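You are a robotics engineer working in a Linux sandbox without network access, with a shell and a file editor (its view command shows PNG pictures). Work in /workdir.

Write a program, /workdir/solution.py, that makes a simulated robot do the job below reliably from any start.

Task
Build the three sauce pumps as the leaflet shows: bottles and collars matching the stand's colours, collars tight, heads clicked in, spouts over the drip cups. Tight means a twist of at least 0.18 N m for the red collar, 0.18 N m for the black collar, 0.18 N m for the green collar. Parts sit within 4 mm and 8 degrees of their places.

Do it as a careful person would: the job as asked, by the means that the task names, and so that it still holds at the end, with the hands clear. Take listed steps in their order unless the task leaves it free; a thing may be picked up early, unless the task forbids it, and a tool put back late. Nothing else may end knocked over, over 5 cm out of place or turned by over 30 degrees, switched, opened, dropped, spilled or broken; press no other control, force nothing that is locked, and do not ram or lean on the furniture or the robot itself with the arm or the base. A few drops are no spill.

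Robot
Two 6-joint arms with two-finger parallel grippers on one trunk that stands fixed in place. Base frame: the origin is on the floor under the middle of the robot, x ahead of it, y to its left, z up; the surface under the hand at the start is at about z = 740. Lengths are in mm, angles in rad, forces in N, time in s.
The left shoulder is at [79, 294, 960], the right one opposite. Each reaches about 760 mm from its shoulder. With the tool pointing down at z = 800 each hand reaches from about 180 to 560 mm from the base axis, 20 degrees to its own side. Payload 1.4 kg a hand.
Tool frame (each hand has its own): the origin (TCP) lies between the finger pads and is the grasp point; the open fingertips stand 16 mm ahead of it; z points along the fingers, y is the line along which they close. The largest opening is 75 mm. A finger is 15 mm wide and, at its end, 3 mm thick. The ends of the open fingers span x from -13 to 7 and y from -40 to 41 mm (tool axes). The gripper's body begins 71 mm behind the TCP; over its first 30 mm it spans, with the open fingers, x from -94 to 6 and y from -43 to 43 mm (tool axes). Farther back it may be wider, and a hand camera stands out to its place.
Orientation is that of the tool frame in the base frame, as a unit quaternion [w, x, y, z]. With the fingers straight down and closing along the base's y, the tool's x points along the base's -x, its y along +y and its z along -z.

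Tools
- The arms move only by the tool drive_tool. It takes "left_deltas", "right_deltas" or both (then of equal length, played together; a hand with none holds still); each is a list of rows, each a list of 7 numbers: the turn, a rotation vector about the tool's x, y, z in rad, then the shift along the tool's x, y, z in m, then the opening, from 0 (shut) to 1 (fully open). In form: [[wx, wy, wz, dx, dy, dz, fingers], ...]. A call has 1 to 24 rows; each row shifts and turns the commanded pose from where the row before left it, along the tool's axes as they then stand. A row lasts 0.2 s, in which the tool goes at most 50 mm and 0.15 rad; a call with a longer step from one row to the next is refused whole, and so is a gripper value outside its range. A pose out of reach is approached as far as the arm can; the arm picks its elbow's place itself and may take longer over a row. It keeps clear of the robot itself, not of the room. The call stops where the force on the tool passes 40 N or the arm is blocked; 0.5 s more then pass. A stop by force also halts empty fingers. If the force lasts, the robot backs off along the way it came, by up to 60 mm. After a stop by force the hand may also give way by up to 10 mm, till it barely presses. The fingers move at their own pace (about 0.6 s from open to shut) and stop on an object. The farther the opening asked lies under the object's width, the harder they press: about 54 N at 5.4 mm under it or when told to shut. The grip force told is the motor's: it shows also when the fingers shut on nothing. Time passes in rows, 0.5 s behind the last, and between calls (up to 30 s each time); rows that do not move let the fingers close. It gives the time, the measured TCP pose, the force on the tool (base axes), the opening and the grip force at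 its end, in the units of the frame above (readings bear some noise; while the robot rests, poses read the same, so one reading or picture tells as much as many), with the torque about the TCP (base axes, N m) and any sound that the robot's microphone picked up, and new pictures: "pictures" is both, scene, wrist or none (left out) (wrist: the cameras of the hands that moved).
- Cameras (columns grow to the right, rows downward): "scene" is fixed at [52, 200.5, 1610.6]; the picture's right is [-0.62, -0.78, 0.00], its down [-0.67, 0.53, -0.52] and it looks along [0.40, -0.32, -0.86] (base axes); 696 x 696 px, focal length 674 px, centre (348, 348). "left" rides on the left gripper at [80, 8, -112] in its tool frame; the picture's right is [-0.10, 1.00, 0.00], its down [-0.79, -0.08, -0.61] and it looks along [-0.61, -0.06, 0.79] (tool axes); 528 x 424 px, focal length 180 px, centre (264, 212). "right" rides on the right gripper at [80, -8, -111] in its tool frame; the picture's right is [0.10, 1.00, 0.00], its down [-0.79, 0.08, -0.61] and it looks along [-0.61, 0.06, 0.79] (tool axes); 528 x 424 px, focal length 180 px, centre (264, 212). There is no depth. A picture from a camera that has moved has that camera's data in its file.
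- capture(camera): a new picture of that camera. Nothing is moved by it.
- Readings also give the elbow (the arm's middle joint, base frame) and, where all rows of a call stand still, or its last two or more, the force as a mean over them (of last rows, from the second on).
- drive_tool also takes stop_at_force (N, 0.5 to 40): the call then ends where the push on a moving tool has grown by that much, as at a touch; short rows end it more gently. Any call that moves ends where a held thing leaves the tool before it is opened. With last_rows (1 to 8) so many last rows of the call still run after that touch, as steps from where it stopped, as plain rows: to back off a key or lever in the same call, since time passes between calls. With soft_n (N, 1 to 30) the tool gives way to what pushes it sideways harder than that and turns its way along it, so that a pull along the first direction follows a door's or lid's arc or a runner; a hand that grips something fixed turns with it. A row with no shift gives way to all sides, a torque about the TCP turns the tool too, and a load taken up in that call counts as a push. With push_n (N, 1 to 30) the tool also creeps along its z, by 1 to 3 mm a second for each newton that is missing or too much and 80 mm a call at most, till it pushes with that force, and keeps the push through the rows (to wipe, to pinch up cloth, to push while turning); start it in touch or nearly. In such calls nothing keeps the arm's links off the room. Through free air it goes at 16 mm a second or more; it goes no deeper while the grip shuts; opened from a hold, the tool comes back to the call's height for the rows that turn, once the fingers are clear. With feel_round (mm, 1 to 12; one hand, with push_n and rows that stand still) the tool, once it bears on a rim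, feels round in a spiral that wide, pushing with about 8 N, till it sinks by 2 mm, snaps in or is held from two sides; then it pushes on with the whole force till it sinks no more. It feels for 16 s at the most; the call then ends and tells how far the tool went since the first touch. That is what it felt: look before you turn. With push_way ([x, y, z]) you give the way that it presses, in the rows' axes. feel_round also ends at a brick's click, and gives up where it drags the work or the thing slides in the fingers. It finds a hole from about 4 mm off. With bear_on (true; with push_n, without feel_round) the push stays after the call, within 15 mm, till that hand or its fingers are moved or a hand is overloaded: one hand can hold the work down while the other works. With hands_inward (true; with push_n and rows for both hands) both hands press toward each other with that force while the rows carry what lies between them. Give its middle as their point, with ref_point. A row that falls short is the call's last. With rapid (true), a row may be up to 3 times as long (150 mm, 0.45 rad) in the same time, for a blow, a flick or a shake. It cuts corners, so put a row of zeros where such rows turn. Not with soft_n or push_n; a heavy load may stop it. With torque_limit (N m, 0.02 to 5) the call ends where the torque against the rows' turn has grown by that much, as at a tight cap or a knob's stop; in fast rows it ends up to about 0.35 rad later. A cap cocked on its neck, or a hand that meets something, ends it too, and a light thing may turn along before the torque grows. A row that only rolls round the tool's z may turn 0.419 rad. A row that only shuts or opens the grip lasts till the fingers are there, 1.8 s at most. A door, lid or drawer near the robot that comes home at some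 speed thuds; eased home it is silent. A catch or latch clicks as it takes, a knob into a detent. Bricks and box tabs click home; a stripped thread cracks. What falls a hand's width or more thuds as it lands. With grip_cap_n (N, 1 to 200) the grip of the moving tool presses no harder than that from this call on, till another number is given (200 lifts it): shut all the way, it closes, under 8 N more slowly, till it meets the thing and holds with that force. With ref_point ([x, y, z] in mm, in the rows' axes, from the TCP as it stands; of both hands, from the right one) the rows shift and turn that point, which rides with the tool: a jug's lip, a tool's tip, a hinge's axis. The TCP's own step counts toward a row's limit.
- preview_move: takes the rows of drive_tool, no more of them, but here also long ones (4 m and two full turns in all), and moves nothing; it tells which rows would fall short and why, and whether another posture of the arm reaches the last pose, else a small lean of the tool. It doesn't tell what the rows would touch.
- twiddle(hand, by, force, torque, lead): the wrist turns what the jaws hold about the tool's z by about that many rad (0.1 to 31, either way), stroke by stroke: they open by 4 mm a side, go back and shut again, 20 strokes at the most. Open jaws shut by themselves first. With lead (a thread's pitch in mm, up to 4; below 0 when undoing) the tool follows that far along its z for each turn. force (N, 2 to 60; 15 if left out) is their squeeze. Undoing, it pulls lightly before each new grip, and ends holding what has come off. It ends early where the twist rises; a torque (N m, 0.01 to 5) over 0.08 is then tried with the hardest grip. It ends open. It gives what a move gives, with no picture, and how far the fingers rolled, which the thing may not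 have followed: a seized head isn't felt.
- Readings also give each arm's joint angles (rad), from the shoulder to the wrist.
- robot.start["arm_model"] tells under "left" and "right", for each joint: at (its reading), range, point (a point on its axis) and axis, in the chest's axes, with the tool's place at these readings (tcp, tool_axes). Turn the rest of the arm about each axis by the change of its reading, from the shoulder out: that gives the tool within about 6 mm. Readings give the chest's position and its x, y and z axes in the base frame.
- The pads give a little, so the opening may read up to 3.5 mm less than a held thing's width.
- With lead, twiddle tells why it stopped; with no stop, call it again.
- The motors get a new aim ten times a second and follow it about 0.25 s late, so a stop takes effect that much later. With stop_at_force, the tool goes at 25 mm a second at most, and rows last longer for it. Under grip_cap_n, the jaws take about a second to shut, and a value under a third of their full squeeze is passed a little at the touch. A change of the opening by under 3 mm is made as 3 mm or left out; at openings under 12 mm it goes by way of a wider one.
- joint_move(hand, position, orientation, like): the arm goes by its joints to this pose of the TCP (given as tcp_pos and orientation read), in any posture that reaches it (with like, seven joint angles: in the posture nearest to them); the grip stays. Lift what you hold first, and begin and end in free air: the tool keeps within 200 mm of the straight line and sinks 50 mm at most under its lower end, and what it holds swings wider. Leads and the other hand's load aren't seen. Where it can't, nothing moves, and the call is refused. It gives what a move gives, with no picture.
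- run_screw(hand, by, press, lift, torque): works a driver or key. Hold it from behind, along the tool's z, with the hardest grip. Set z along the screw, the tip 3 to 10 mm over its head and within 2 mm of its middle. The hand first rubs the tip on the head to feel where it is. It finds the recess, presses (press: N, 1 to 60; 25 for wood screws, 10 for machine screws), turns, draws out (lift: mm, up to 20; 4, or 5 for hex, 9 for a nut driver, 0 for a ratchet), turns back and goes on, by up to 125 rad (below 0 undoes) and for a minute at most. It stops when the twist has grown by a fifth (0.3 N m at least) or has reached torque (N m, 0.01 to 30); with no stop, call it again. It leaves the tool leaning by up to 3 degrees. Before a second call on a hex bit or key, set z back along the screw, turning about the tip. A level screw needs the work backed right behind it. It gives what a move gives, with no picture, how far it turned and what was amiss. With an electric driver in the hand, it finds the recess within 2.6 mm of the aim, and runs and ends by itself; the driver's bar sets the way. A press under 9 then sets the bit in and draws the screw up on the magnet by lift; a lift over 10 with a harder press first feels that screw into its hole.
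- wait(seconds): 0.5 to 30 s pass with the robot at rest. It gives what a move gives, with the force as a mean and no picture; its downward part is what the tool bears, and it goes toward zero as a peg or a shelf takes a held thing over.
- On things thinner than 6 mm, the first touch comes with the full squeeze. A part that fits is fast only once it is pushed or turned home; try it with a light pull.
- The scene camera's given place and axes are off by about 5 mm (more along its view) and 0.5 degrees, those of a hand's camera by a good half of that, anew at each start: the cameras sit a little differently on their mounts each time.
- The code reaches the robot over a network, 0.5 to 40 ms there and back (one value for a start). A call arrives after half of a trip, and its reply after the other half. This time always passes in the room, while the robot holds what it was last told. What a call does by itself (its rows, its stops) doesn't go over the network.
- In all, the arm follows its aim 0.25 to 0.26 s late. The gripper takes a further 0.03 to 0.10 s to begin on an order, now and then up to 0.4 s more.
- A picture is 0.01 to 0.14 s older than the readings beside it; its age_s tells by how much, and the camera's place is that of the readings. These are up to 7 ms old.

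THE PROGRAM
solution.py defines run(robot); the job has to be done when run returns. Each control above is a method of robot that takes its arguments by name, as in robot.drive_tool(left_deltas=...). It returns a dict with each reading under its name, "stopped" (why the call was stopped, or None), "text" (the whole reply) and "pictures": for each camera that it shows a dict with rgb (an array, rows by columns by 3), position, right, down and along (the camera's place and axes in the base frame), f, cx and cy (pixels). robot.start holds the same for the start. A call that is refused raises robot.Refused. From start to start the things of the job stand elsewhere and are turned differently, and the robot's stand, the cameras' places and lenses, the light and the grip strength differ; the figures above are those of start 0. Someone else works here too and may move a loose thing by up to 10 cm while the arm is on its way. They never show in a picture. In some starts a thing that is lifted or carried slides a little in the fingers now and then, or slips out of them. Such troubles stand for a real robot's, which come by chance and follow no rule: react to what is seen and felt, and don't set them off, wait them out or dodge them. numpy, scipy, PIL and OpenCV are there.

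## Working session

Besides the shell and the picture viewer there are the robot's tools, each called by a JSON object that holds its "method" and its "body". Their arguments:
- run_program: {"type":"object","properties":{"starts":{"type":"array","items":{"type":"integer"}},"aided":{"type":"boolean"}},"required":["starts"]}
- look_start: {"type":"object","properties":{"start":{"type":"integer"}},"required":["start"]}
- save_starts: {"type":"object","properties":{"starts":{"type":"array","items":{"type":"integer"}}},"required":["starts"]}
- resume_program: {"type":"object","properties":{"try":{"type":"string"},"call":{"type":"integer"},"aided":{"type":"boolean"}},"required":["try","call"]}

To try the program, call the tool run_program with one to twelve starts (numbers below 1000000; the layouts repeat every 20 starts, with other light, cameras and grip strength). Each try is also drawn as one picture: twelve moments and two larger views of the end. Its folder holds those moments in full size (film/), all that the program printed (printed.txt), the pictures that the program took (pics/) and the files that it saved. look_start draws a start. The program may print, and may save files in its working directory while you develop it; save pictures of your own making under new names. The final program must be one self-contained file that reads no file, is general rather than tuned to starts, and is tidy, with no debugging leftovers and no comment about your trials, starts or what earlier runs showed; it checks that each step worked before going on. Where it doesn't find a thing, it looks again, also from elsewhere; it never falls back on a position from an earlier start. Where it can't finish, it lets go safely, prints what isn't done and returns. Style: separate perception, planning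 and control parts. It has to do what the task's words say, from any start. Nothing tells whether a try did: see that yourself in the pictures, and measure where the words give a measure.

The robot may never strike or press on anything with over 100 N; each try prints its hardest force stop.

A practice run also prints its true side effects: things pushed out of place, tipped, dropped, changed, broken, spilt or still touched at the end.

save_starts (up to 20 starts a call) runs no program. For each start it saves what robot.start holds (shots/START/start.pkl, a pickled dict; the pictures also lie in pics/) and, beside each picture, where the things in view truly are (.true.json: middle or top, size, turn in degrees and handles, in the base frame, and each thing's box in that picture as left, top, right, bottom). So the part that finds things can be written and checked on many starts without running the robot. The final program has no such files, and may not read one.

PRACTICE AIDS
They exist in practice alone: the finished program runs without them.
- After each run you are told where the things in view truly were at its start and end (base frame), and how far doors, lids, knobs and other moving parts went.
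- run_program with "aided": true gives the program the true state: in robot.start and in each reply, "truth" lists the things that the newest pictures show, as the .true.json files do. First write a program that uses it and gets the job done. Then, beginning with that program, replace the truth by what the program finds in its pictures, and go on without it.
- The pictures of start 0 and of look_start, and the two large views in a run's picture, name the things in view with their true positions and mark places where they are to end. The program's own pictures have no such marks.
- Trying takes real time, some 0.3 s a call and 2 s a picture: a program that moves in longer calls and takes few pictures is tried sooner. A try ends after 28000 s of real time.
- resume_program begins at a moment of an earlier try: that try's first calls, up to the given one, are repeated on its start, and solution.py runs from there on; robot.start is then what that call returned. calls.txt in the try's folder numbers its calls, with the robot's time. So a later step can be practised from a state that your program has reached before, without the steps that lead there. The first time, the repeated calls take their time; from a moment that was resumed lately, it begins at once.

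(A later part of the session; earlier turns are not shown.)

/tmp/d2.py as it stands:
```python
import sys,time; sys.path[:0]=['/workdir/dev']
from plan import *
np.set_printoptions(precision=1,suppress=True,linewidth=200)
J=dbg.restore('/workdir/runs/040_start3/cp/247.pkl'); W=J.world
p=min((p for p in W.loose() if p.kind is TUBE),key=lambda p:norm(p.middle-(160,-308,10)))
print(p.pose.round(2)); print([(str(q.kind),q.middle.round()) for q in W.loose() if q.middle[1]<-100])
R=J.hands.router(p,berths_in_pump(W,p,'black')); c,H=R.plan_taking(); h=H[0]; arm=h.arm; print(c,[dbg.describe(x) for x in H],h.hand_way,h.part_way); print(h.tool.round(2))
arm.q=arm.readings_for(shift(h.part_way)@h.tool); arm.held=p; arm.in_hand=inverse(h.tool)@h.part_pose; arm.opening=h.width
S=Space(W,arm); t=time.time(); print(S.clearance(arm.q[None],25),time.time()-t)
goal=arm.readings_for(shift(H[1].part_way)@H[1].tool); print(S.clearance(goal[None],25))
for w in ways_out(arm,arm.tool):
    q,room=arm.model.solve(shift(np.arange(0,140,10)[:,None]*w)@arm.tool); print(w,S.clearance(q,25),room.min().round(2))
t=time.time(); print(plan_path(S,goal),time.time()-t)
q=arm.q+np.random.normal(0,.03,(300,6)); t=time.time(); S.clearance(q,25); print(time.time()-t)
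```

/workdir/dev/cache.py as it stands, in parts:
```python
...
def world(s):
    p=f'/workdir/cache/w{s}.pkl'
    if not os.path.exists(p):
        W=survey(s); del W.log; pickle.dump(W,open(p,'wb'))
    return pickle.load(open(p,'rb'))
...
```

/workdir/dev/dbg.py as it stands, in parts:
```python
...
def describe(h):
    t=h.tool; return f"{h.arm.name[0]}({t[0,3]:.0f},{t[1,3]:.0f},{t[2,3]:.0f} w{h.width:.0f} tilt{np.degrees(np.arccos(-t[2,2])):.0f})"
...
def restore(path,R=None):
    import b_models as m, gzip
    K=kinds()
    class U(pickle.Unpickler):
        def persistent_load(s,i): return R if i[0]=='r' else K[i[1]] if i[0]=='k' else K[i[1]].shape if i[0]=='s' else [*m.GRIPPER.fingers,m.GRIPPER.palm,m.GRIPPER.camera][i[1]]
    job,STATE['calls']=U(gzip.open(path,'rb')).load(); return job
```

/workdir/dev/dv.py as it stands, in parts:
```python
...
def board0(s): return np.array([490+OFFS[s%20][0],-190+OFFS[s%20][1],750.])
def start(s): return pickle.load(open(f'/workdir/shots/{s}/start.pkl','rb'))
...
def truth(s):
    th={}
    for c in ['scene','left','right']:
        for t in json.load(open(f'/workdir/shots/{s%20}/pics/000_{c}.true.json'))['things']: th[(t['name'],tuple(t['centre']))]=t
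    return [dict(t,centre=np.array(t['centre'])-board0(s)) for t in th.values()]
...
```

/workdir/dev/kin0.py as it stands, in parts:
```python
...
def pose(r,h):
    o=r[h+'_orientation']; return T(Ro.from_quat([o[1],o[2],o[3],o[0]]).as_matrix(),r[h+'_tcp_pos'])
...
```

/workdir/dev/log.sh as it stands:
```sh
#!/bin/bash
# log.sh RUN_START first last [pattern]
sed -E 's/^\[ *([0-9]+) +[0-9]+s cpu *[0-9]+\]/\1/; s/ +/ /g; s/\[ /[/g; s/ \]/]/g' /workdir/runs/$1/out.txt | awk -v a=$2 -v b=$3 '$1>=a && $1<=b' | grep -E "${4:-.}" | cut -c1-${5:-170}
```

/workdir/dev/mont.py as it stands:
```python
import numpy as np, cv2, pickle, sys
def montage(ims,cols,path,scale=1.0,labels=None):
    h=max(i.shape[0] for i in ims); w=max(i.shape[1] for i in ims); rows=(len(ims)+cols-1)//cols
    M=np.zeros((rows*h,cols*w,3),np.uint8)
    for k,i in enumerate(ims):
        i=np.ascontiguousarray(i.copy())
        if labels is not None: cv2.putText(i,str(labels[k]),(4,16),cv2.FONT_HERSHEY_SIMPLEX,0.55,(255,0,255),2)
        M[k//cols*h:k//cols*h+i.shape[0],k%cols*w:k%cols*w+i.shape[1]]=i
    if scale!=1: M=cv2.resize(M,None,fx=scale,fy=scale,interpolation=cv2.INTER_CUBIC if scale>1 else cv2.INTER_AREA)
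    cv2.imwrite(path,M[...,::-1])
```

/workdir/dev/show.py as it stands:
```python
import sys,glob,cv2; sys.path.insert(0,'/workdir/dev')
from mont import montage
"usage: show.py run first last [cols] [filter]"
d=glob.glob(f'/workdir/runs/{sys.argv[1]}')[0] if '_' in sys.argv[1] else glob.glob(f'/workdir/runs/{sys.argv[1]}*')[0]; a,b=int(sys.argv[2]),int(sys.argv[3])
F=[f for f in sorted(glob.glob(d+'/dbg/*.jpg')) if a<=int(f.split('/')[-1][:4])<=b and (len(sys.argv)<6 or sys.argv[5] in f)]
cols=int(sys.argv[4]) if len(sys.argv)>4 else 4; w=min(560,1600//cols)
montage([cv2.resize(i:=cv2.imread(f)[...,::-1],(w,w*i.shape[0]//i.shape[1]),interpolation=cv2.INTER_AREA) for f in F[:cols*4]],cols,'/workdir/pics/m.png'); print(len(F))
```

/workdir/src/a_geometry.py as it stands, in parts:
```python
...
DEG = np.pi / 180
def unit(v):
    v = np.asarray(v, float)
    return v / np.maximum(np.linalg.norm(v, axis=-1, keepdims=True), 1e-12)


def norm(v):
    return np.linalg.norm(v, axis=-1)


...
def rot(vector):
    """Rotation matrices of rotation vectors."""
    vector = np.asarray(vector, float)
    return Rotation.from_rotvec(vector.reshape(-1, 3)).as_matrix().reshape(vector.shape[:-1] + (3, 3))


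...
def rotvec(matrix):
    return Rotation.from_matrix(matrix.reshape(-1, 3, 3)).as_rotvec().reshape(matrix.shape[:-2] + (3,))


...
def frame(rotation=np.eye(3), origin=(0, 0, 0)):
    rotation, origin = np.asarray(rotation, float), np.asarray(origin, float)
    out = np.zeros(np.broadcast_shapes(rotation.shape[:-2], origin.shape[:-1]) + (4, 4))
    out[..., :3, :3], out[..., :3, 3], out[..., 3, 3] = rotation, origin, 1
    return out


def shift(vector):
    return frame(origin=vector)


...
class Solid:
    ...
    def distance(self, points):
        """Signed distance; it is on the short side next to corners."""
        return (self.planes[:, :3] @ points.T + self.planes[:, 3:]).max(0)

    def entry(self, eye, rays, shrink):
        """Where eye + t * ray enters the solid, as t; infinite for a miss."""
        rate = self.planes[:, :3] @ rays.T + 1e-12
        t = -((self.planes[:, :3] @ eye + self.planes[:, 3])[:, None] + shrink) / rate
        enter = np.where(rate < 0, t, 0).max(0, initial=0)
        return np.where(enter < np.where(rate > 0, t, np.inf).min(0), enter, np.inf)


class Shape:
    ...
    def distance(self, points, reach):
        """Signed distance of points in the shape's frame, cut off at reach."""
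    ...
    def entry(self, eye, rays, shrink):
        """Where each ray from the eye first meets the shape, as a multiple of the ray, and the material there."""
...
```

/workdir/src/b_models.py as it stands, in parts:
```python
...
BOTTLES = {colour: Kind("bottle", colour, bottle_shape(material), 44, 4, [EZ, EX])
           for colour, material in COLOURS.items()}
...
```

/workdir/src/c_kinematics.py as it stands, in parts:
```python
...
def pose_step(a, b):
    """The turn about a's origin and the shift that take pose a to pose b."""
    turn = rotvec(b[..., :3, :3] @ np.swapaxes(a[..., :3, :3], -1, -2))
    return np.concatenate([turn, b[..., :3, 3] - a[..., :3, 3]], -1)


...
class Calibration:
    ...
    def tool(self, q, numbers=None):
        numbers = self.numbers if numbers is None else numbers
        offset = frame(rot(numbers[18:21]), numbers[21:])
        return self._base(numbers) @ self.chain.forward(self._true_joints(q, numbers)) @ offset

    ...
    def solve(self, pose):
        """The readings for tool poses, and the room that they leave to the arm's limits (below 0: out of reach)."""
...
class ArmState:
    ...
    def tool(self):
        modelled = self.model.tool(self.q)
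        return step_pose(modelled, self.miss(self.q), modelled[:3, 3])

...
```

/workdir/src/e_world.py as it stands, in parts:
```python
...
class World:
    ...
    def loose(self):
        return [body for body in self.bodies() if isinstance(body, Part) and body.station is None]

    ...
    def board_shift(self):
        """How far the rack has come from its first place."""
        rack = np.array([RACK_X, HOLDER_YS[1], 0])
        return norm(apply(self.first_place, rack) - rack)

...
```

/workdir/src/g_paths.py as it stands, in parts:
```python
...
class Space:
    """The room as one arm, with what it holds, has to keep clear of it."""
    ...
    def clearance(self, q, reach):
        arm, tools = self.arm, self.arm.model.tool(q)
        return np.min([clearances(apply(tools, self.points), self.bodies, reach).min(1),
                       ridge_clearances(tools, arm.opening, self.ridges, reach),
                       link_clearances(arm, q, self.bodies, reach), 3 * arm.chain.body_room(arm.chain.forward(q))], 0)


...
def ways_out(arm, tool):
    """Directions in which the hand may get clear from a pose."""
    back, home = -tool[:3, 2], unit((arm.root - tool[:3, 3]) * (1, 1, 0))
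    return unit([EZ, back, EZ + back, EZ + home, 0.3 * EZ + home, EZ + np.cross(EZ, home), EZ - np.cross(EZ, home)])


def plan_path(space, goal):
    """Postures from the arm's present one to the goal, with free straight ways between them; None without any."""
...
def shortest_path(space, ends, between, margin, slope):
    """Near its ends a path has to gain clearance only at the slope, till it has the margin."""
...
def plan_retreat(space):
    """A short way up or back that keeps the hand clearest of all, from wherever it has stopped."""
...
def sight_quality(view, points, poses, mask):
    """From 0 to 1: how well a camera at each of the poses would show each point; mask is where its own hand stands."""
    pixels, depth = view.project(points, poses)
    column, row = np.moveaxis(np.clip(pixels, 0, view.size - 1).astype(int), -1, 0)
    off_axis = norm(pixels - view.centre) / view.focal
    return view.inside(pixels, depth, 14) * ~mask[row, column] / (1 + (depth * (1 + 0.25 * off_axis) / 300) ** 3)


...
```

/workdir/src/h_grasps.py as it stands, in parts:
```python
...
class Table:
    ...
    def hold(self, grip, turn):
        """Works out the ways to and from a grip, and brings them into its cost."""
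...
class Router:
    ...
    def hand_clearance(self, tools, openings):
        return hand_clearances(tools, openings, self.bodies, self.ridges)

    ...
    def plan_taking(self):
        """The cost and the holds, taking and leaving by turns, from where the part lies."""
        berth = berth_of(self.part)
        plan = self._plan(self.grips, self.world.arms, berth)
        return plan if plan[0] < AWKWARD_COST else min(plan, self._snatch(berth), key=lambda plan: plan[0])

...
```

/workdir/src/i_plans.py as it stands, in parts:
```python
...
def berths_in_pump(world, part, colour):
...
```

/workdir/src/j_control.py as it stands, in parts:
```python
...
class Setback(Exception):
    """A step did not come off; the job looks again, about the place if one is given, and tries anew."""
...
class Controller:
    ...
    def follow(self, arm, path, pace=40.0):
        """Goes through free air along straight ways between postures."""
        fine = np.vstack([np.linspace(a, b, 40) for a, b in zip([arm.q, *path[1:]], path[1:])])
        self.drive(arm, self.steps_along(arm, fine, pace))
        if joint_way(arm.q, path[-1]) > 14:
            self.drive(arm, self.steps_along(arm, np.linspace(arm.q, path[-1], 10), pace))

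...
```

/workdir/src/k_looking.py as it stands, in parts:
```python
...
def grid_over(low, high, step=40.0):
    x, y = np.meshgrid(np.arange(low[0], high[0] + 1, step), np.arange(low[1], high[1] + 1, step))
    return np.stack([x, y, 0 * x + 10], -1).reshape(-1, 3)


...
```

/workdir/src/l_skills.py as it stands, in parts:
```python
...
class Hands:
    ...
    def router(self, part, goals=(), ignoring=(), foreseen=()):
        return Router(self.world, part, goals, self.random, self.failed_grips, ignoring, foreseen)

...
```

```bash
cd /workdir; head -20 src/a_geometry.py; grep -n "^def \|^class " src/a_geometry.py | tr '\n' ' '; dev/e <<'E'
between('g_paths','def plan_path(','def shortest_path(','''def plan_path(space, goal):
    """The legs of a way from the arm's posture to the goal, each as postures and a pace; none if there is no way."""
    ends = np.array([space.arm.q, goal])
    path = open_path(space, ends, 18, 0.12, 2) or open_path(space, ends, 14, 0.06, 7)
    if path:
        return [(path, FULL_PACE)]
    out, back = (work_free(space, end) for end in ends)
    for margin, slope, pace in ((14, 0.06, FULL_PACE), (7, 0.02, 18)):
        path = open_path(space, np.array([out[-1], back[-1]]), margin, slope, 7)
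        if path:
            return [leg for leg in ((out, CREEP_PACE), (path, pace), (back[::-1], CREEP_PACE)) if len(leg[0]) > 1]
    return []


def open_path(space, ends, margin, slope, count):
    """Postures from one end to the other, with free straight ways between them; so many ways out of each are tried."""
    arm = space.arm
    folded = np.concatenate([ends + (0, a, b, c, 0, 0) for a, b, c in (
        (-0.12, 0, 0), (-0.3, 0, 0.15), (-0.6, 0.3, 0.2), (-0.9, 0.6, 0.2), (-0.2, -0.3, 0.3))])
    moved, room = arm.model.solve(np.array([shift(length * way) @ tool for tool in arm.model.tool(ends)
                                            for way in ways_out(arm, tool)[:count] for length in (30, 70, 130)]))
    between = np.vstack([moved[room > 0.02], np.clip(folded, JOINT_LOW + 0.08, JOINT_HIGH - 0.08)])
    return shortest_path(space, ends, between, margin, slope)


''')
sub('g_paths','''        if not np.isfinite(distance[1]):
            return None''','''        if not np.isfinite(distance[1]):
            return []''')
sub('g_paths','            return nodes[route]\n','            return list(nodes[route])\n')
between('g_paths','def plan_retreat(','def sight_quality(','''def work_free(space, start, wanted=20.0):
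    """Postures that lead in small steps out of a tight spot, up and back if they can, till there is room."""
    arm, random, origin = space.arm, np.random.default_rng(0), space.arm.model.tool(start)
    ways, least_reach = ways_out(arm, origin), min(arm.model.solve(origin)[1], 0.03) - 0.005
    clearest = (space.clearance(start[None], wanted)[0], [start])
    frontier, visited = [(0.0, 0.0, clearest[0], origin, origin, [start])], set()
    for _ in range(400):
        if not frontier or frontier[0][2] >= wanted:
            break
        (_, toll, room, before, tool, path), *frontier = frontier
        clearest = max(clearest, (room, path), key=lambda entry: entry[0] + 0.01 * len(entry[1]))
        steps = np.c_[random.normal(0, 1.3 * DEG, (24, 3)), 7 * unit(random.normal(size=(24, 3)))]
        steps = np.vstack([steps, np.c_[0 * ways, 7 * ways], pose_step(before, tool)])
        tools = frame(rot(steps[:, :3]) @ tool[:3, :3], tool[:3, 3] + steps[:, 3:])
        q, reach = arm.model.solve(tools)
        rooms = np.where(reach > least_reach, space.clearance(q, wanted), -np.inf)
        tolls = toll + 0.6 + 0.4 * np.maximum(7 - rooms, 0) ** 2 + 0.04 * norm(steps[:, 3:] - steps[-1, 3:])
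        gone = tools[:, :3, 3] - origin[:3, 3]
        ranks = 0.3 * tolls - rooms - 0.06 * norm(gone) - 0.04 * gone @ ways[2]
        visited.add(tuple(np.round(tool[:3, 3] / 5)))
        frontier += [(ranks[k], tolls[k], rooms[k], tool, tools[k], path + [q[k]])
                     for k in np.argsort(ranks)[:8] if rooms[k] > min(room - 0.4, 0.5)]
        frontier = sorted((entry for entry in frontier if tuple(np.round(entry[4][:3, 3] / 5)) not in visited),
                          key=lambda entry: entry[0])
    return frontier[0][-1] if frontier and frontier[0][2] >= wanted else clearest[1]


''')
sub('g_paths','''def clearances(points''','''FULL_PACE, CREEP_PACE = 40.0, 9.0


def clearances(points''')
sub('g_paths','''# ======================================================================================================================


FULL''','''# ======================================================================================================================

FULL''')
sub('j_control','def follow(self, arm, path, pace=40.0):','def follow(self, arm, path, pace):')
sub('j_control','''        path = plan_path(Space(self.world, arm), posture)
        if path is None:
            raise Setback("no free way")
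        self.follow(arm, path)''','''        legs = plan_path(Space(self.world, arm), posture)
        if not legs:
            raise Setback("no free way")
        for path, pace in legs:
            self.follow(arm, path, pace)''')
sub('l_skills','''            space = Space(self.world, arm)
            if space.clearance(arm.q[None], 25)[0] < 25:
                self.control.follow(arm, plan_retreat(space), 15)''','''            path = work_free(Space(self.world, arm), arm.q, 25)
            if len(path) > 1:
                self.control.follow(arm, path, CREEP_PACE)''')
E
cat >> /tmp/d2.py <<'E'
t=time.time(); path=np.array(work_free(S,arm.q)); print(time.time()-t); T=arm.model.tool(path); print(np.c_[T[:,:3,3],np.degrees(rotvec(T[:,:3,:3]@T[0,:3,:3].T)),S.clearance(path,25)])
E
sed -i 's/print(plan_path(S,goal),/print([(len(a),b) for a,b in plan_path(S,goal)],/; /^for w in ways_out/,+1d' /tmp/d2.py; python /tmp/d2.py | tail -32
```

```text
"""Builds three sauce pumps in their stand, in the leaflet's order.

The file runs from the bottom layer up: geometry, models, perception, planning, control and the job itself.
Lengths are in mm, angles in rad and poses are 4 x 4 matrices in the base frame unless a name says otherwise.
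"""
import copy
import itertools
import re
from collections import Counter
from dataclasses import dataclass, replace

import cv2
import numpy as np
from scipy import ndimage
from scipy.linalg import block_diag
from scipy.sparse.csgraph import dijkstra
from scipy.spatial import ConvexHull
from scipy.spatial.transform import Rotation

# ======================================================================================================================
28:def unit(v): 33:def norm(v): 37:def wrap(angle, period=2 * np.pi): 41:def rot(vector): 47:def rot_about(axis, angle): 51:def rotvec(matrix): 55:def rot_between(a, b): 61:def angle_between(a, b): 65:def frame(rotation=np.eye(3), origin=(0, 0, 0)): 72:def shift(vector): 76:def upright(origin, yaw=0.0): 80:def axes_from(z, y): 87:def across(axis): 91:def inverse(pose): 96:def apply(pose, points): 104:def turned(pose, rotation, pivot): 109:def blend(a, b, fractions): 115:def gap_between(a, b): 120:def heading(direction): 124:def circle_points(centre, axis, radius, count): 131:class Solid: 156:class Shape: 268:class Body: 280:def first_hits(bodies, eye, rays, shrink=0.0): [[  -0.8   -0.2   -0.5  190.5]
 [  -0.4   -0.4    0.8 -358.2]
 [  -0.4    0.9    0.2   -2.3]
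 [   0.     0.     0.     1. ]]
[('head', array([ -73., -201.,   10.])), ('head', array([-143., -105.,    7.])), ('head', array([ -38., -393.,    0.])), ('tube', array([ 187., -101.,    2.])), ('tube', array([ 160., -308.,   10.])), ('spring', array([-125., -368.,    8.])), ('spring', array([ 177., -246.,    8.]))]
3.69606396035825 ['r(123,-264,27 w21 tilt53)', 'r(46,2,138 w21 tilt60)'] [-31.9  -1.5  24.1] [-20.1  -0.9  40.3]
[[   0.1   -0.6    0.8  123.1]
 [  -1.    -0.2    0.  -263.6]
 [   0.1   -0.8   -0.6   27.2]
 [   0.     0.     0.     1. ]]
[1.9] 0.0020596981048583984
[12.1]
[(11, 9.0), (4, 40.0), (3, 9.0)] 0.899803638458252
0.17212891578674316
0.19690179824829102
[[ 103.1 -264.5   67.5    0.     0.     0.     1.9]
 [ 101.9 -257.9   65.6    0.5    1.4   -0.2    3.7]
 [ 101.8 -252.4   61.3    2.     1.3   -0.5    5.6]
 [  98.3 -247.3   58.     2.3   -0.7    0.4    9.4]
 [  99.2 -241.4   54.3    2.    -5.7    1.1   14.1]
 [ 100.  -235.5   50.6    1.6  -10.8    1.8   16.9]
 [  94.  -232.1   50.     0.8  -10.     2.8   18.2]
 [  87.9 -228.7   49.3   -0.1   -9.3    3.8   17.3]
 [  87.9 -223.7   54.2   -0.1   -9.3    3.8   19.6]
 [  83.  -221.7   58.8   -2.5   -7.9    6.3   19.6]
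 [  79.  -216.6   61.4   -1.9   -8.4    6.1   20.2]]
```

```bash
cd /workdir; dev/e <<'E'
sub('h_grasps','''            if cost < NO_WAY and self.hand_clearance(tools, hold.width).min() > 0.3:
                if not''','''            room = self.hand_clearance(tools, hold.width) if cost < NO_WAY else np.zeros(1)
            if room.min() > 0.3:
                cost += max(min(room[0], 5) - room.min(), 0)
                if not''')
E
dev/log.sh 040_start8 1 2000 'PLAN|SETBACK|TASK|EARLY|SEARCH|SURVEY|struck' 170 | awk '!/TASK/ || c++<12' | head -60; python - <<'E'
import sys; sys.path[:0]=['/workdir/src','/workdir/dev']
from dv import *
print([tuple(board0(s)[:2].astype(int).tolist()) for s in range(20)])
E
```

```text
52 SURVEY leaflet [193.95 0.04 -9.46] missing
52 EARLY tube [164.27 -167.76 6.47]
52 PLAN take tube [164.27 -167.76 6.47] 15.24 r(139,-121,18 w8 tilt38)
65 PLAN leave tube [170.72 -164.45 47.57] 2.22 r(-123,189,17 w7 tilt45)
77 EARLY tube [175.17 -6.83 1.81]
77 PLAN take tube [175.17 -6.83 1.81] 1.99 r(174,46,18 w21 tilt29) r(-73,244,29 w21 tilt3)
90 PLAN leave tube [171.81 -10.62 45.14] 0.52 r(-73,243,28 w20 tilt3)
102 EARLY spring [176.08 -73.86 6.6]
102 PLAN take spring [176.08 -73.86 6.6] 11.47 r(160,-73,18 w14 tilt34)
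106 SETBACK the spring is not where it was [174.57 -72.49 6.68]
120 SEARCHED [174.57 -72.49 6.68] missing
120 TASK drip cup green place
120 PLAN take drip cup [-164.99 230.02 8.9] 0.66 r(-170,229,19 w45 tilt19) r(-13,-80,29 w45 tilt30)
134 PLAN leave drip cup [-167.87 230.16 50.47] 0.56 r(-12,-79,30 w43 tilt30)
137 PLAN leave drip cup [-9.77 -78.23 44.19] 0.47 r(-12,-79,29 w43 tilt26)
151 TASK drip cup black place
151 PLAN take drip cup [-124.64 60.13 9.91] 0.31 r(-125,62,22 w45 tilt10) r(-13,0,29 w45 tilt10)
164 PLAN leave drip cup [-123.98 60.58 52.57] 0.2 r(-12,-0,29 w43 tilt10)
176 TASK drip cup red place
176 PLAN take drip cup [-99.87 148.9 10.08] 0.21 r(-100,149,22 w45 tilt20) r(-11,80,30 w45 tilt20)
189 PLAN leave drip cup [-98.98 149.03 52.51] 0.15 r(-10,79,29 w44 tilt20)
202 TASK bottle green place
202 PLAN take green bottle [193.95 316.43 42.01] 8.31 l(185,319,93 w32 tilt50) l(-120,82,103 w32 tilt50) r(-124,74,70 w55 tilt20) r(53,-80,78 w55 tilt20)
208 SETBACK the green bottle is not where it was [193.95 316.43 42.01]
223 SEARCHED [193.95 316.43 42.01] missing green bottle
223 TASK bottle green place
254 SEARCHED None missing green bottle
254 SETBACK no bottle can be taken None
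254 TASK bottle black place
254 PLAN take black bottle [112.27 223.27 51.74] 2.83 r(109,214,73 w55 tilt52) r(47,0,81 w55 tilt50)
266 PLAN leave black bottle [112.09 222.28 92.38] 1.03 r(46,0,79 w55 tilt50)
279 TASK bottle red place
279 PLAN take red bottle [8.29 297.17 51.72] 1.59 r(8,295,69 w55 tilt40) r(53,80,77 w55 tilt40)
292 PLAN leave red bottle [5.58 299.7 96.08] 0.78 r(53,79,75 w55 tilt39)
307 TASK bottle green place
341 SEARCHED None missing green bottle
341 SETBACK no bottle can be taken None
341 TASK bottle green place
376 SEARCHED None missing green bottle
376 SETBACK no bottle can be taken None
376 TASK bottle green place
411 SEARCHED None missing green bottle
411 SETBACK no bottle can be taken None
411 TASK bottle green place
444 SEARCHED None missing green bottle
444 SETBACK no bottle can be taken None
444 TASK bottle green place
479 SEARCHED None missing green bottle
479 SETBACK no bottle can be taken None
479 PLAN take tube [-94.26 290.84 11.93] 1.24 r(-77,239,25 w21 tilt23) r(54,-6,134 w21 tilt60)
491 PLAN leave tube [-94.88 290.48 52.93] 0.63 r(54,-6,134 w21 tilt60)
512 PLAN take tube [-61.05 209.16 12.07] 2.19 l(-14,228,25 w21 tilt23) l(55,87,130 w21 tilt80)
525 PLAN leave tube [-62.03 209.86 53.28] 1.81 l(55,88,131 w21 tilt81)
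540 PLAN take black collar [-25.96 167.04 7.82] 1.29 r(-28,169,22 w41 tilt20) r(53,3,129 w41 tilt20)
556 PLAN leave black collar [-24.91 167.13 49.76] 0.18 r(53,2,130 w42 tilt21)
640 PLAN take red collar [-141.02 295.13 8.22] 1.25 r(-138,292,19 w41 tilt30) r(51,85,126 w41 tilt30)
654 PLAN leave red collar [-140.41 296.11 49.99] 0.33 r(51,85,126 w42 tilt30)
747 PLAN take spring [-84.84 -123.98 17.85] 2.2 r(-86,-130,37 w14 tilt40) r(55,76,159 w14 tilt40)
761 PLAN leave spring [-85.53 -123.76 62.56] 1.84 r(56,76,158 w14 tilt40)
782 PLAN take spring [61. -409.91 7.94] 3.56 r(56,-404,29 w14 tilt40) r(49,3,161 w14 tilt40)
[(490, -190), (490, -240), (440, -140), (540, -40), (440, -140), (440, -240), (490, -140), (440, -190), (490, -240), (440, -90), (440, -240), (440, -90), (490, -140), (490, -190), (490, -190), (440, -140), (440, -190), (440, -140), (490, -190), (490, -240)]
```

```bash
cd /workdir; ls runs/040_start8 | head -20; cat src/f_detect.py
```

```text
calls.txt
cp
dbg
film
film.png
out.txt
pics
printed.txt
replies.txt
solution.py
from e_world import *

# ======================================================================================================================
# Perception: finding the loose things
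# ======================================================================================================================


STAR = np.array([way for way in itertools.product((-1, 0, 1), repeat=3) if any(way)], float)


def ramp(value, low, high):
    return np.clip((value - low) / (high - low), 0, 1)


def blurred(image, sigma):
    return cv2.GaussianBlur(np.asarray(image, np.float32), (0, 0), sigma)


def find_leaflet(views):
    """The leaflet as a body, from the step in brightness along its outline; None if it does not show."""
    t = np.linspace(-0.92, 0.92, 12)
    u, v = np.r_[t, t, -1 + 0 * t, 1 + 0 * t], np.r_[0 * t, 1 + 0 * t, 0.5 + t / 2, 0.5 + t / 2]
    outward = np.repeat([[0, -1], [0, 1], [-1, 0], [1, 0]], len(t), 0) / (LEAFLET_HALF, LEAFLET_LENGTH)
    pairs = np.vstack([leaflet_face(*(np.c_[u, v] + way * outward).T) for way in (-8, 8)])
    paper = []
    for view in views:
        level = cv2.morphologyEx(np.log(view.balanced().min(-1) + 10), cv2.MORPH_CLOSE, np.ones((5, 5)))
        paper.append(np.where(view.covered(view.robot + FIXTURE, 3), np.nan, blurred(level, 1)).astype(np.float32))

    def score(places):
        points, total = apply(upright(np.c_[places[:, :2], np.full(len(places), TABLE_Z)], places[:, 2]), pairs), 0
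        for view, level in zip(views, paper):
            pixels, depth = view.project(points)
            inner, outer = np.split(np.where(view.inside(pixels, depth), sample(level, pixels), np.nan), 2, 1)
            total = total + np.nansum(np.clip(inner - outer, -0.05, 0.15), 1)
        return total

    grid = np.stack(np.meshgrid(np.arange(140.0, 320, 8), np.arange(-330.0, 331, 8), np.arange(-0.5, 0.51, 0.04)), -1)
    grid = grid.reshape(-1, 3)
    best = grid[np.concatenate([score(part) for part in np.array_split(grid, 8)]).argmax()]
    leaflet = Body(leaflet_shape(), upright((best[0], best[1], TABLE_Z), best[2]))
    fit = fit_body(views, leaflet, FIXTURE, np.diag(np.r_[3e-4, 3e-4, 0.03, 8, 8, 0.1] ** 2), (5, 3, 1.5, 1))
    return Body(leaflet.shape, fit.pose) if fit.support > 0.4 and fit.count > 40 else None


def render(view, bodies, step=2):
    """Depth and material of these bodies and the table, at every step-th pixel."""
    rows, columns = np.mgrid[:view.size[1] // step, :view.size[0] // step]
    rays = view.rays(np.c_[columns.ravel(), rows.ravel()] * step + (step - 1) / 2)
    covered = view.covered(bodies, 1)[::step, ::step][:rows.shape[0], :rows.shape[1]].ravel()
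    depth, material = np.full(len(rays), np.inf), np.zeros(len(rays), int)
    depth[covered], material[covered], _ = first_hits(bodies, view.eye, rays[covered])
    return depth.reshape(rows.shape), material.reshape(rows.shape)


def local_level(image, weight, sigma):
    """The smooth level of an image among the weighted pixels; small things that stand out are left out of it."""
    small, weight = (cv2.resize(a.astype(np.float32), None, fx=0.25, fy=0.25, interpolation=cv2.INTER_AREA)
                     for a in (image * weight, weight))
    small, trust = small / np.maximum(weight, 1e-6), weight
    for tolerance in (0.12, 0.06, 0.04):
        level = blurred(small * trust, sigma / 4) / np.maximum(blurred(trust, sigma / 4), 1e-6)
        trust = weight / (1 + ((small - level) / tolerance) ** 4)
    return cv2.resize(level, image.shape[::-1], interpolation=cv2.INTER_LINEAR)


class Evidence:
    """For each material and each pixel of a view: whether a part of it shows there (-1 to 1), and how much that says."""

    def __init__(self, view, bodies):
        self.view = view
        depth, behind = render(view, bodies)
        self.depth, self.behind = (cv2.resize(a, tuple(view.size), interpolation=cv2.INTER_NEAREST)
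                                   for a in (np.minimum(depth, 1e4).astype(np.float32), behind.astype(np.uint8)))
        self.free = ~view.covered(view.robot, 3)
        self.on_table = self.depth > 9e3
        red, green, blue = cv2.split(np.log(blurred(view.balanced(), 0.7) + 6))
        self.warm, self.yellow, light = red - green, green - blue, (red + green + blue) / 3
        board = (self.behind == BROWN) & self.free & (np.abs(self.warm - 0.3) < 0.15)
        self.light = light - (np.percentile(light[board], 70) if board.sum() > 300 else 4.6)
        self.neutral = 1 - ramp(np.hypot(self.warm, self.yellow), 0.14, 0.26)

    def near(self, mask, pixels):
        return cv2.dilate(mask.astype(np.uint8), np.ones((2 * pixels + 1,) * 2, np.uint8)) > 0

    def _coloured(self, material):
        if material == YELLOW:
            return ramp(self.yellow, 0.45, 0.7) * (1 - ramp(self.warm, 0.45, 0.6)) * ramp(self.warm, -0.1, 0.05)
        return ramp(self.warm, 0.5, 0.75) if material == RED else ramp(-self.warm, 0.15, 0.35)

    def _black(self):
        share = (1 - ramp(np.hypot(self.warm, self.yellow) + 0.12 * self.light, 0.12, 0.24)) * ramp(-self.light, -0.1, 0.3)
        return share, np.where((self.behind == GREY) & ~self.on_table & (share > 0.3), 0.1, 1)

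    def _white(self):
        table = self.on_table & self.free & (self.neutral > 0.5) & (self.light > -0.1)
        tint = self.warm + self.yellow
        stands_out = self.light - local_level(self.light, table, 14) + tint - local_level(tint, table, 20)
        on_board = self.neutral * ramp(self.light, -0.25, 0.1)
        share = np.where(self.on_table, self.neutral * (0.3 * ramp(np.abs(stands_out), 0.03, 0.1) +
                                                        0.7 * ramp(stands_out, 0.03, 0.12)), on_board)
        unclear = self.near(self.on_table, 1) & self.near(~self.on_table, 1) | (self.behind == GREY) & ~self.on_table
        return share, np.where(unclear & (self.neutral > 0.5), 0, np.where(self.on_table, 0.6, 1))

    def _coil(self):
        level = self.view.balanced().mean(-1)
        speckle = blurred(np.abs(level - cv2.medianBlur(level, 5)), 1.0)
        plain = self.free & ((self.behind == BROWN) | self.on_table)
        speckle = speckle / max(np.median(speckle[plain]), 0.25)
        borders = cv2.morphologyEx(self.behind, cv2.MORPH_GRADIENT, np.ones((5, 5), np.uint8)) > 0
        greyer = 1 - ramp(self.warm + self.yellow, 0.25, 0.5)
        share = np.where(self.on_table, 1, greyer) * ramp(speckle, 1.4, 3.2)
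        return share, np.where((borders | ~plain) & (share > 0.3), 0.03, 1)

    def votes(self, material):
        """Weighted vote, weight and depth of what is known, as the channels of one image."""
        if material in (RED, GREEN, YELLOW):
            share, weight = self._coloured(material), 1.0
        else:
            share, weight = {BLACK: self._black, WHITE: self._white, COIL: self._coil}[material]()
        unclear = self.near(self.behind == material, 1) | self.near((self.behind == PAPER) | (self.behind == UNKNOWN), 3)
        weight = weight * self.free * np.where(unclear, share < 0.3, 1)
        weight = weight * (1 - 0.7 * sum(self._coloured(m) for m in (RED, GREEN, YELLOW) if m != material).clip(0, 1))
        return cv2.merge([np.asarray(a, np.float32) for a in ((2 * share - 1) * weight, weight, self.depth)])


def vote(evidence, images, points):
    """How much the views agree that a table of points lies within parts, from -1 to 1."""
    total = np.zeros(points.shape[:-1] + (2,), np.float32)
    for seen, image in zip(evidence, images):
        view = seen.view
        local = cv2.transform(points, inverse(view.pose)[:3].astype(np.float32))
        depth = np.maximum(local[..., 2], 1)
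        pixels = local[..., :2] * (np.float32(view.focal) / depth)[..., None] + view.centre.astype(np.float32)
        found = cv2.remap(image, pixels, None, cv2.INTER_NEAREST)
        sharpness = (depth > 15) * (depth < found[..., 2] + 3) / (1 + (depth / np.float32(1.6 * view.focal)) ** 2)
        total += found[..., :2] * sharpness[..., None]
    return total[..., 0] / (total[..., 1] + 0.35)


class Cloud:
    """The votes of some views for one material, on a grid over a part of the room."""

    def __init__(self, evidence, material, low, high, step):
        self.low, self.step = np.asarray(low, float), step
        self.points = np.stack(np.meshgrid(*[np.arange(a, b, step, dtype=np.float32) for a, b in zip(low, high)],
                                           indexing="ij"), -1)
        table = self.points.reshape(len(self.points), -1, 3)
        self.values = vote(evidence, [seen.votes(material) for seen in evidence], table).reshape(self.points.shape[:3])

    def at(self, points):
        places = np.moveaxis((points - self.low) / self.step, -1, 0)
        return ndimage.map_coordinates(self.values, places, order=1, cval=-1.0)

    def clear(self, body, margin):
        """Takes the votes out of and around a body."""
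        corners = (apply(body.pose, body.shape.corners) - self.low) / self.step
        block = tuple(slice(max(int(a) - 3, 0), max(int(b) + 4, 0)) for a, b in zip(corners.min(0), corners.max(0)))
        values = self.values[block]
        distance = body.distance(self.points[block].reshape(-1, 3), margin + 1).reshape(values.shape)
        values[distance < margin] = np.minimum(values[distance < margin], 0)
        values[distance < -1.5] = -1

    def peaks(self, size, count):
        smooth = ndimage.gaussian_filter(self.values, 0.45 * size / self.step, mode="constant", cval=-1)
        found = np.nonzero((smooth == ndimage.maximum_filter(smooth, 5)) & (smooth > 0.02))
        return self.points[found][np.argsort(-smooth[found])[:count]].astype(float)

    def likeness(self, kind, poses):
        """How well a part at each pose fills the votes, stands out from them, and could lie still."""
        filled = self.at(apply(poses, kind.core)).mean(-1) - np.maximum(self.at(apply(poses, kind.halo)), 0).mean(-1)
        resting = np.exp(40 * (kind.nearest_rest(poses)[..., 2] - 1))
        resting = resting * np.where(poses[..., 2, 2] > 0.9, 2 if kind.stands else 1, 1)
        return filled + 0.08 * resting - 0.02 * np.clip(np.abs(kind.hover(poses)) - 1, 0, 8)

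    def matches(self, kind, peak, random):
        """The few poses about a peak at which a part of this kind is most likely, with their likeness."""
        turns = Rotation.random(400 if kind.turns == 0 else 1500, random).as_matrix()
        poses = frame(turns, peak - turns @ kind.anchor)
        poses = np.concatenate([poses, shift(-kind.hover(poses)[:, None] * EZ) @ poses])
        poses, found = poses[np.argsort(-self.likeness(kind, poses))[:200]], []
        while len(poses) and len(found) < 4:
            pose = poses[0]
            unlike = poses[:, :3, 2] @ pose[:3, 2] < 0.7
            poses = poses[unlike | (poses[:, :3, 0] @ pose[:3, 0] < 0.7) & (kind.turns == 1)]
            for scale in 0.75 ** np.arange(9):
                steps = np.vstack([np.zeros(6), random.normal(size=(50, 6))]) * scale * np.repeat([0.22, 5], 3)
                trials = pose @ shift(kind.anchor) @ frame(rot(steps[:, :3]), steps[:, 3:]) @ shift(-kind.anchor)
                likeness = self.likeness(kind, trials)
                pose = trials[likeness.argmax()]
            found.append((likeness.max(), kind, pose))
        return found


def find_heaps(world, views, low, high):
    """Bodies about what is coloured and too big to be a part, such as a cloth."""
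    scene, heaps = world.bodies(), []
    evidence = [Evidence(view, scene) for view in views]
    clouds = [Cloud(evidence, material, low, high, 8.0) for material in (RED, GREEN, YELLOW)]
    labels, count = ndimage.label(ndimage.binary_opening(np.max([cloud.values for cloud in clouds], 0) > 0.3))
    for points in (clouds[0].points[labels == k + 1] for k in range(count)):
        if len(points) > 800:
            shape, cells = Shape(UNKNOWN), np.floor(points[:, :2] / 64)
            for cell in np.unique(cells, axis=0):
                inside = points[(cells == cell).all(1)]
                inside = np.vstack([inside, inside * (1, 1, 0) + TABLE_Z * EZ])
                outer = inside[np.unique((inside @ unit(STAR).T).argmax(0))]
                shape.hull(*[outer + 5 * way for way in np.vstack([np.eye(3), -np.eye(3)])])
            heaps.append(Body(shape.finish(), np.eye(4)))
    return heaps


def best_views(views, body, count):
    """The views that show the most of a body."""
    def worth(view):
        pixels, depth = view.project(body.middle)
        shown = view.inside(pixels, depth, -30) and len(Edges(view, [body], FIXTURE + [body]))
        return shown * view.focal / (abs(depth) + 100)

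    worths = np.array([worth(view) for view in views])
    return [views[k] for k in np.argsort(-worths)[:count] if worths[k] > 0]


def laid_to_rest(kind, pose):
    """The nearest pose at which the part lies still on the ground, or stands plumb in a holder."""
    pose = turned(pose, rot_between(kind.nearest_rest(pose), EZ), apply(pose, kind.anchor))
    hover = kind.hover(pose)
    return shift(-hover * EZ) @ pose if hover < 4 else pose


def flipped(kind, pose):
    return turned(pose, rot(np.pi * pose[:3, 0]), apply(pose, kind.shape.centre))


def spun(pose, count):
    """The pose turned about its own axis, in so many steps all round."""
    return pose @ upright(np.zeros(3), np.arange(1, count) * 2 * np.pi / count)


def fit_part(views, part, scene, turn, way, widths):
    """The best fit near the part's pose; one at rest is preferred to a free one that is hardly better."""
    free = fit_body(views, part, scene, spread(turn, way), widths)
    resting = laid_to_rest(part.kind, free.pose)
    if gap_between(resting, free.pose)[1] > 2.5 * turn:
        return free
    level = fit_body(views, Body(part.shape, resting), scene, np.diag(np.r_[0.004, 0.004, turn, way, way, 0.4] ** 2),
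                     widths[-3:])
    level.support += 0.03
    return max(free, level, key=lambda fit: fit.support)


def find_parts(world, views, wanted, low, high):
    """Adds to the world those of the wanted kinds, all of one material, that the views show."""
    scene, random = world.bodies(), np.random.default_rng(0)
    cloud = Cloud([Evidence(view, scene) for view in views], wanted[0].material, low, high, 4.0)
    for body in scene:
        cloud.clear(body, 0)
    wanted, found = list(wanted), []
    groups = [[option for kind in dict.fromkeys(wanted) for option in cloud.matches(kind, peak, random)]
              for peak in cloud.peaks(wanted[0].thickness, 4 + 2 * len(wanted))]
    while wanted and groups:
        groups = [sorted(((cloud.likeness(kind, pose), kind, pose) for _, kind, pose in group if kind in wanted),
                         key=lambda option: -option[0]) for group in groups]
        groups = sorted(filter(None, groups), key=lambda group: group[0][0])
        if not groups or groups[-1][0][0] < -0.1:
            break
        rivals = groups.pop()
        rivals = [option[1:] for option in rivals[:4] if option[0] > rivals[0][0] - 0.25]
        if rivals[0][0].turns != 1:
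            kind, pose = rivals[0]
            rivals.append((kind, flipped(kind, pose)))
        rivals += [(kind, turn) for kind, pose in rivals if kind is HEAD for turn in spun(pose, 2)]
        near, judged = best_views(views, Part(*rivals[0]), 7), []
        for kind, pose in rivals:
            fit = fit_part(near, Part(kind, pose), scene, 0.2, 4, (3, 1.5, 1, 0.7))
            judged.append((2 * fit.support + cloud.likeness(kind, fit.pose), fit, kind))
        merit, fit, kind = max(judged, key=lambda entry: entry[0])
        part = Part(kind, fit.pose)
        part.debug = (merit, fit.support, fit.count, sorted(round(j[0], 2) for j in judged))  #dbg
        doubts = sum(norm(part.middle - place) < 15 for place in world.doubted)
        known = any((other.distance(apply(part.pose, kind.core), 1) < 0).mean() > 0.35
                    for other in world.parts + found if other.kind.name == kind.name)
        if merit > 0.95 + 0.15 * doubts and fit.support > 0.3 and not known:
            found.append(part)
            wanted.remove(kind)
            scene.append(part)
            cloud.clear(part, 6)
        else:  #dbg
            world.rejected.append(part)  #dbg
    world.parts += found
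    for part in found: P('  found', part.kind, part.middle, 'up', part.pose[2, 2], np.array(part.debug[:2]) * 10, tell_truth(part))  #dbg


def find_missing(world, views, low, high, names=tuple(FITTINGS)):
    """Adds to the world the missing parts, of these names, that the views show between two corners."""
    for name in ("bottle", "drip cup", "collar", "tube", "spring"):
        missing = [kind for kind in world.missing() if kind.name in names]
        missing = [kind for kind in missing if kind.name == name or (name, kind) == ("tube", HEAD)]
        for material in dict.fromkeys(kind.material for kind in missing):
            find_parts(world, views, [kind for kind in missing if kind.material == material], low, high)
```

```bash
cd /workdir; cat > /tmp/d3.py <<'E'
import sys,time; sys.path[:0]=['/workdir/dev']
from plan import *
np.set_printoptions(precision=1,suppress=True,linewidth=200)
J=dbg.restore('/workdir/runs/040_start8/cp/202.pkl'); W=J.world
p=[p for p in W.loose() if p.kind is BOTTLES['green']][0]; print(p.pose.round(2))
for xy in ((230,305),(255,300),(279,298)):
    p.pose[:2,3]=xy
    t=time.time(); R=J.hands.router(p,berths_in_pump(W,p,'green')); c,H=R.plan_taking(); print(xy,c,[dbg.describe(x) for x in H],time.time()-t)
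E
python /tmp/d3.py; grep -h "not where it was" runs/0[34]*/out.txt | head -20; grep -n "LEAST_BEND" src/*.py; sed -n '/def solve/,/def links/p' src/c_kinematics.py | head -40; tail -30 runs/040_start8/printed.txt
```

```text
[[  0.    1.   -0.  194.1]
 [ -1.    0.    0.  316.3]
 [  0.    0.    1.  -10. ]
 [  0.    0.    0.    1. ]]
(230, 305) 8.650918159631058 ['l(223,307,90 w32 tilt60)', 'l(-120,80,100 w32 tilt60)', 'r(-124,74,70 w55 tilt20)', 'r(53,-80,78 w55 tilt20)'] 1.8346388339996338
(255, 300) 9.218413766952242 ['l(248,302,88 w32 tilt70)', 'l(-119,89,98 w32 tilt70)', 'r(-114,87,70 w55 tilt20)', 'r(53,-80,78 w55 tilt20)'] 1.3911328315734863
(279, 298) 11.859613931656927 ['l(269,301,90 w32 tilt70)', 'l(-113,91,100 w32 tilt70)', 'r(-117,82,70 w55 tilt20)', 'r(53,-80,78 w55 tilt20)'] 1.4615142345428467
[ 106   175s cpu  42] SETBACK the drip cup is not where it was [-144.74  118.03    9.77]
[ 992  1287s cpu 119] SETBACK the head is not where it was [-14.73 -31.12 149.25]
[1037  1356s cpu 127] SETBACK the head is not where it was [ 30.84  96.82 156.68]
[ 921  1207s cpu 112] SETBACK the head is not where it was [ 15.17  38.03 146.22]
[ 457   549s cpu  64] SETBACK the green collar is not where it was [-13.08 325.79   8.45]
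[  75   139s cpu  44] SETBACK the head is not where it was [-103.89 -278.86    9.89]
[ 106   183s cpu  52] SETBACK the spring is not where it was [174.57 -72.49   6.68]
[ 208   307s cpu  63] SETBACK the green bottle is not where it was [193.95 316.43  42.01]
src/c_kinematics.py:10:LEAST_BEND = 0.35
src/c_kinematics.py:129:        return q, np.min([room, 0.7 * (bend - LEAST_BEND), stretch / 15, body / 100], 0)
src/j_control.py:63:        if bend.min() < min(bend[0] - 0.02, LEAST_BEND - 0.06):
    def solve(self, pose):
        """The readings for tool poses, and the room that they leave to the arm's limits (below 0: out of reach)."""
        offset = frame(rot(self.numbers[18:21]), self.numbers[21:])
        true, stretch = self.chain.inverse(inverse(self._base(self.numbers)) @ pose @ inverse(offset))
        q = 2 * true - self._true_joints(true, self.numbers)
        q = q + true - self._true_joints(q, self.numbers)
        room = np.min([np.minimum(a - JOINT_LOW, JOINT_HIGH - a).min(-1) for a in (q, true)], 0)
        bend = np.minimum(q[..., 2], true[..., 2]) - ELBOW_SET
        body = self.chain.body_room(self.chain.forward(q))
        return q, np.min([room, 0.7 * (bend - LEAST_BEND), stretch / 15, body / 100], 0)

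    def _jacobian(self, q):
        now = self.tool(q)
        steps = np.diag(self.SPREAD * 1e-3)
        return np.stack([pose_step(now, self.tool(q, self.numbers + s)) / s.sum() for s in steps], -1)

    def doubt(self, q):
        """Covariance of the tool's pose at these readings."""
        jacobian = self._jacobian(q)
        return jacobian @ self.covariance @ jacobian.T + np.diag(self.SCATTER ** 2)

    def move_frame(self, motion):
        self.base_guess, self.poses = motion @ self.base_guess, [motion @ pose for pose in self.poses]

    def learn(self, q, pose, information):
        """Takes in a tool pose that was seen at readings q."""
        self.readings.append(q)
        self.poses.append(pose)
        self.weights.append(np.linalg.inv(np.linalg.inv(information) + np.diag(self.SCATTER ** 2)))
        q, poses, weights = np.array(self.readings), np.array(self.poses), np.array(self.weights)
        for _ in range(3 if len(q) < 6 else 1):
            miss, jacobian = pose_step(self.tool(q), poses), self._jacobian(q)
            trust = 1 / (1 + np.einsum("ni,nij,nj->n", miss, weights, miss) / 40) if len(q) > 5 else np.ones(len(q))
            weighted = np.swapaxes(jacobian, 1, 2) @ weights * trust[:, None, None]
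            self.covariance = np.linalg.inv((weighted @ jacobian).sum(0) + np.diag(self.SPREAD ** -2))
            self.numbers = self.numbers + self.covariance @ (np.einsum("nki,ni->k", weighted, miss)
                                                             - self.numbers / self.SPREAD ** 2)


LINK_RADII = (50.0, 55.0, 42.0, 42.0)
Not done: the bottle of the green pump.
Not done: the tube of the green pump.
Not done: the collar of the green pump.
Not done: the spring of the green pump.
Not done: the head of the green pump.
```

```bash
cd /workdir; dev/e <<'E'
sub('k_looking','''        low, high = WORK_LOW, WORK_HIGH + self.world.board_shift() * EX
        if place is not None:
            low, high = np.maximum(place - (160, 160, 400), low), np.minimum(place + (160, 160, 400), high)
        points = grid_over(low + 40, high - 30, 40 if place is None else 30)
''','''        low, high = WORK_LOW - STRAY, WORK_HIGH + STRAY + self.world.board_shift() * EX
        points = grid_over(low + 80, high - 60)
        if place is not None:
            low, high = np.maximum(place - (160, 160, 400), low), np.minimum(place + (160, 160, 400), high)
            points = grid_over(low + 40, high - 30, 30)
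''')
sub('k_looking','''ROOM_LOW, ROOM_HIGH =''','''STRAY = np.array([70.0, 80, 0])
ROOM_LOW, ROOM_HIGH =''')
E
dev/log.sh 040_start8 40 121 'spring' 220; python - <<'E'
import sys; sys.path[:0]=['/workdir/src','/workdir/dev']
from dv import *
for t in truth(8):
    if 'spring' in t['name']: print(t)
E
grep -n "green spring\|spring" runs/040_start8/out.txt | sed -n '1,200p' | grep -i "found\|struck" | cut -c1-200; python dev/show.py 040_start8 102 121 3
```

```text
52 found spring [-84.81 -123.88 18.01] up 1.0 [22.69 6.54] | true-est [-0.19 -0.12 -0.01] tilt 0 (est 0) yaw 25.0 age 0
52 found spring [61.77 -409.99 7.7] up 1.0 [17.01 3.95] | true-est [-0.77 0.99 0.3] tilt 0 (est 0) yaw 138.0 age 0
52 found spring [176.08 -73.86 6.6] up 0.0 [13.51 4.12] | true-est [1.92 -0.14 -3.6] tilt 70 (est 90) yaw 139.0 age 0
102 EARLY spring [176.08 -73.86 6.6]
102 PLAN take spring [176.08 -73.86 6.6] 11.47 r(160,-73,18 w14 tilt34)
106 refit spring [-0.02 -0.01 4.31 -1.5 1.37 0.08] 53 0.25
106 SETBACK the spring is not where it was [174.57 -72.49 6.68]
120 found spring [183.35 -99.05 -3.19] up -0.0 [20.36 7.31] | true-est [-0.35 0.05 0.19] tilt 90 (est 90) yaw -88.0 age 0
{'name': 'spring', 'centre': array([178., -74.,   3.]), 'size': [14.0, 13.0, 36.0], 'yaw': 139.0, 'tilt': 70, 'foot_top_z': [738.0, 767.0]}
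{'name': 'spring', 'centre': array([ -85., -124.,   18.]), 'size': [14.0, 13.0, 36.0], 'yaw': 25.0, 'tilt': 0, 'foot_top_z': [750.0, 786.0], 'box': [116, 161, 135, 177]}
{'name': 'spring', 'centre': array([  61., -409.,    8.]), 'size': [14.0, 13.0, 36.0], 'yaw': 138.0, 'tilt': 0, 'foot_top_z': [740.0, 776.0], 'box': [1, 204, 25, 219]}
33:[  52    85s cpu  37]   found spring [ -84.81 -123.88   18.01] up 1.0 [22.69  6.54] | true-est [-0.19 -0.12 -0.01] tilt 0 (est 0) yaw 25.0 age 0
34:[  52    85s cpu  37]   found spring [  61.77 -409.99    7.7 ] up 1.0 [17.01  3.95] | true-est [-0.77  0.99  0.3 ] tilt 0 (est 0) yaw 138.0 age 0
35:[  52    85s cpu  37]   found spring [176.08 -73.86   6.6 ] up 0.0 [13.51  4.12] | true-est [ 1.92 -0.14 -3.6 ] tilt 70 (est 90) yaw 139.0 age 0
88:[ 120   211s cpu  54]   found spring [183.35 -99.05  -3.19] up -0.0 [20.36  7.31] | true-est [-0.35  0.05  0.19] tilt 90 (est 90) yaw -88.0 age 0
2
```

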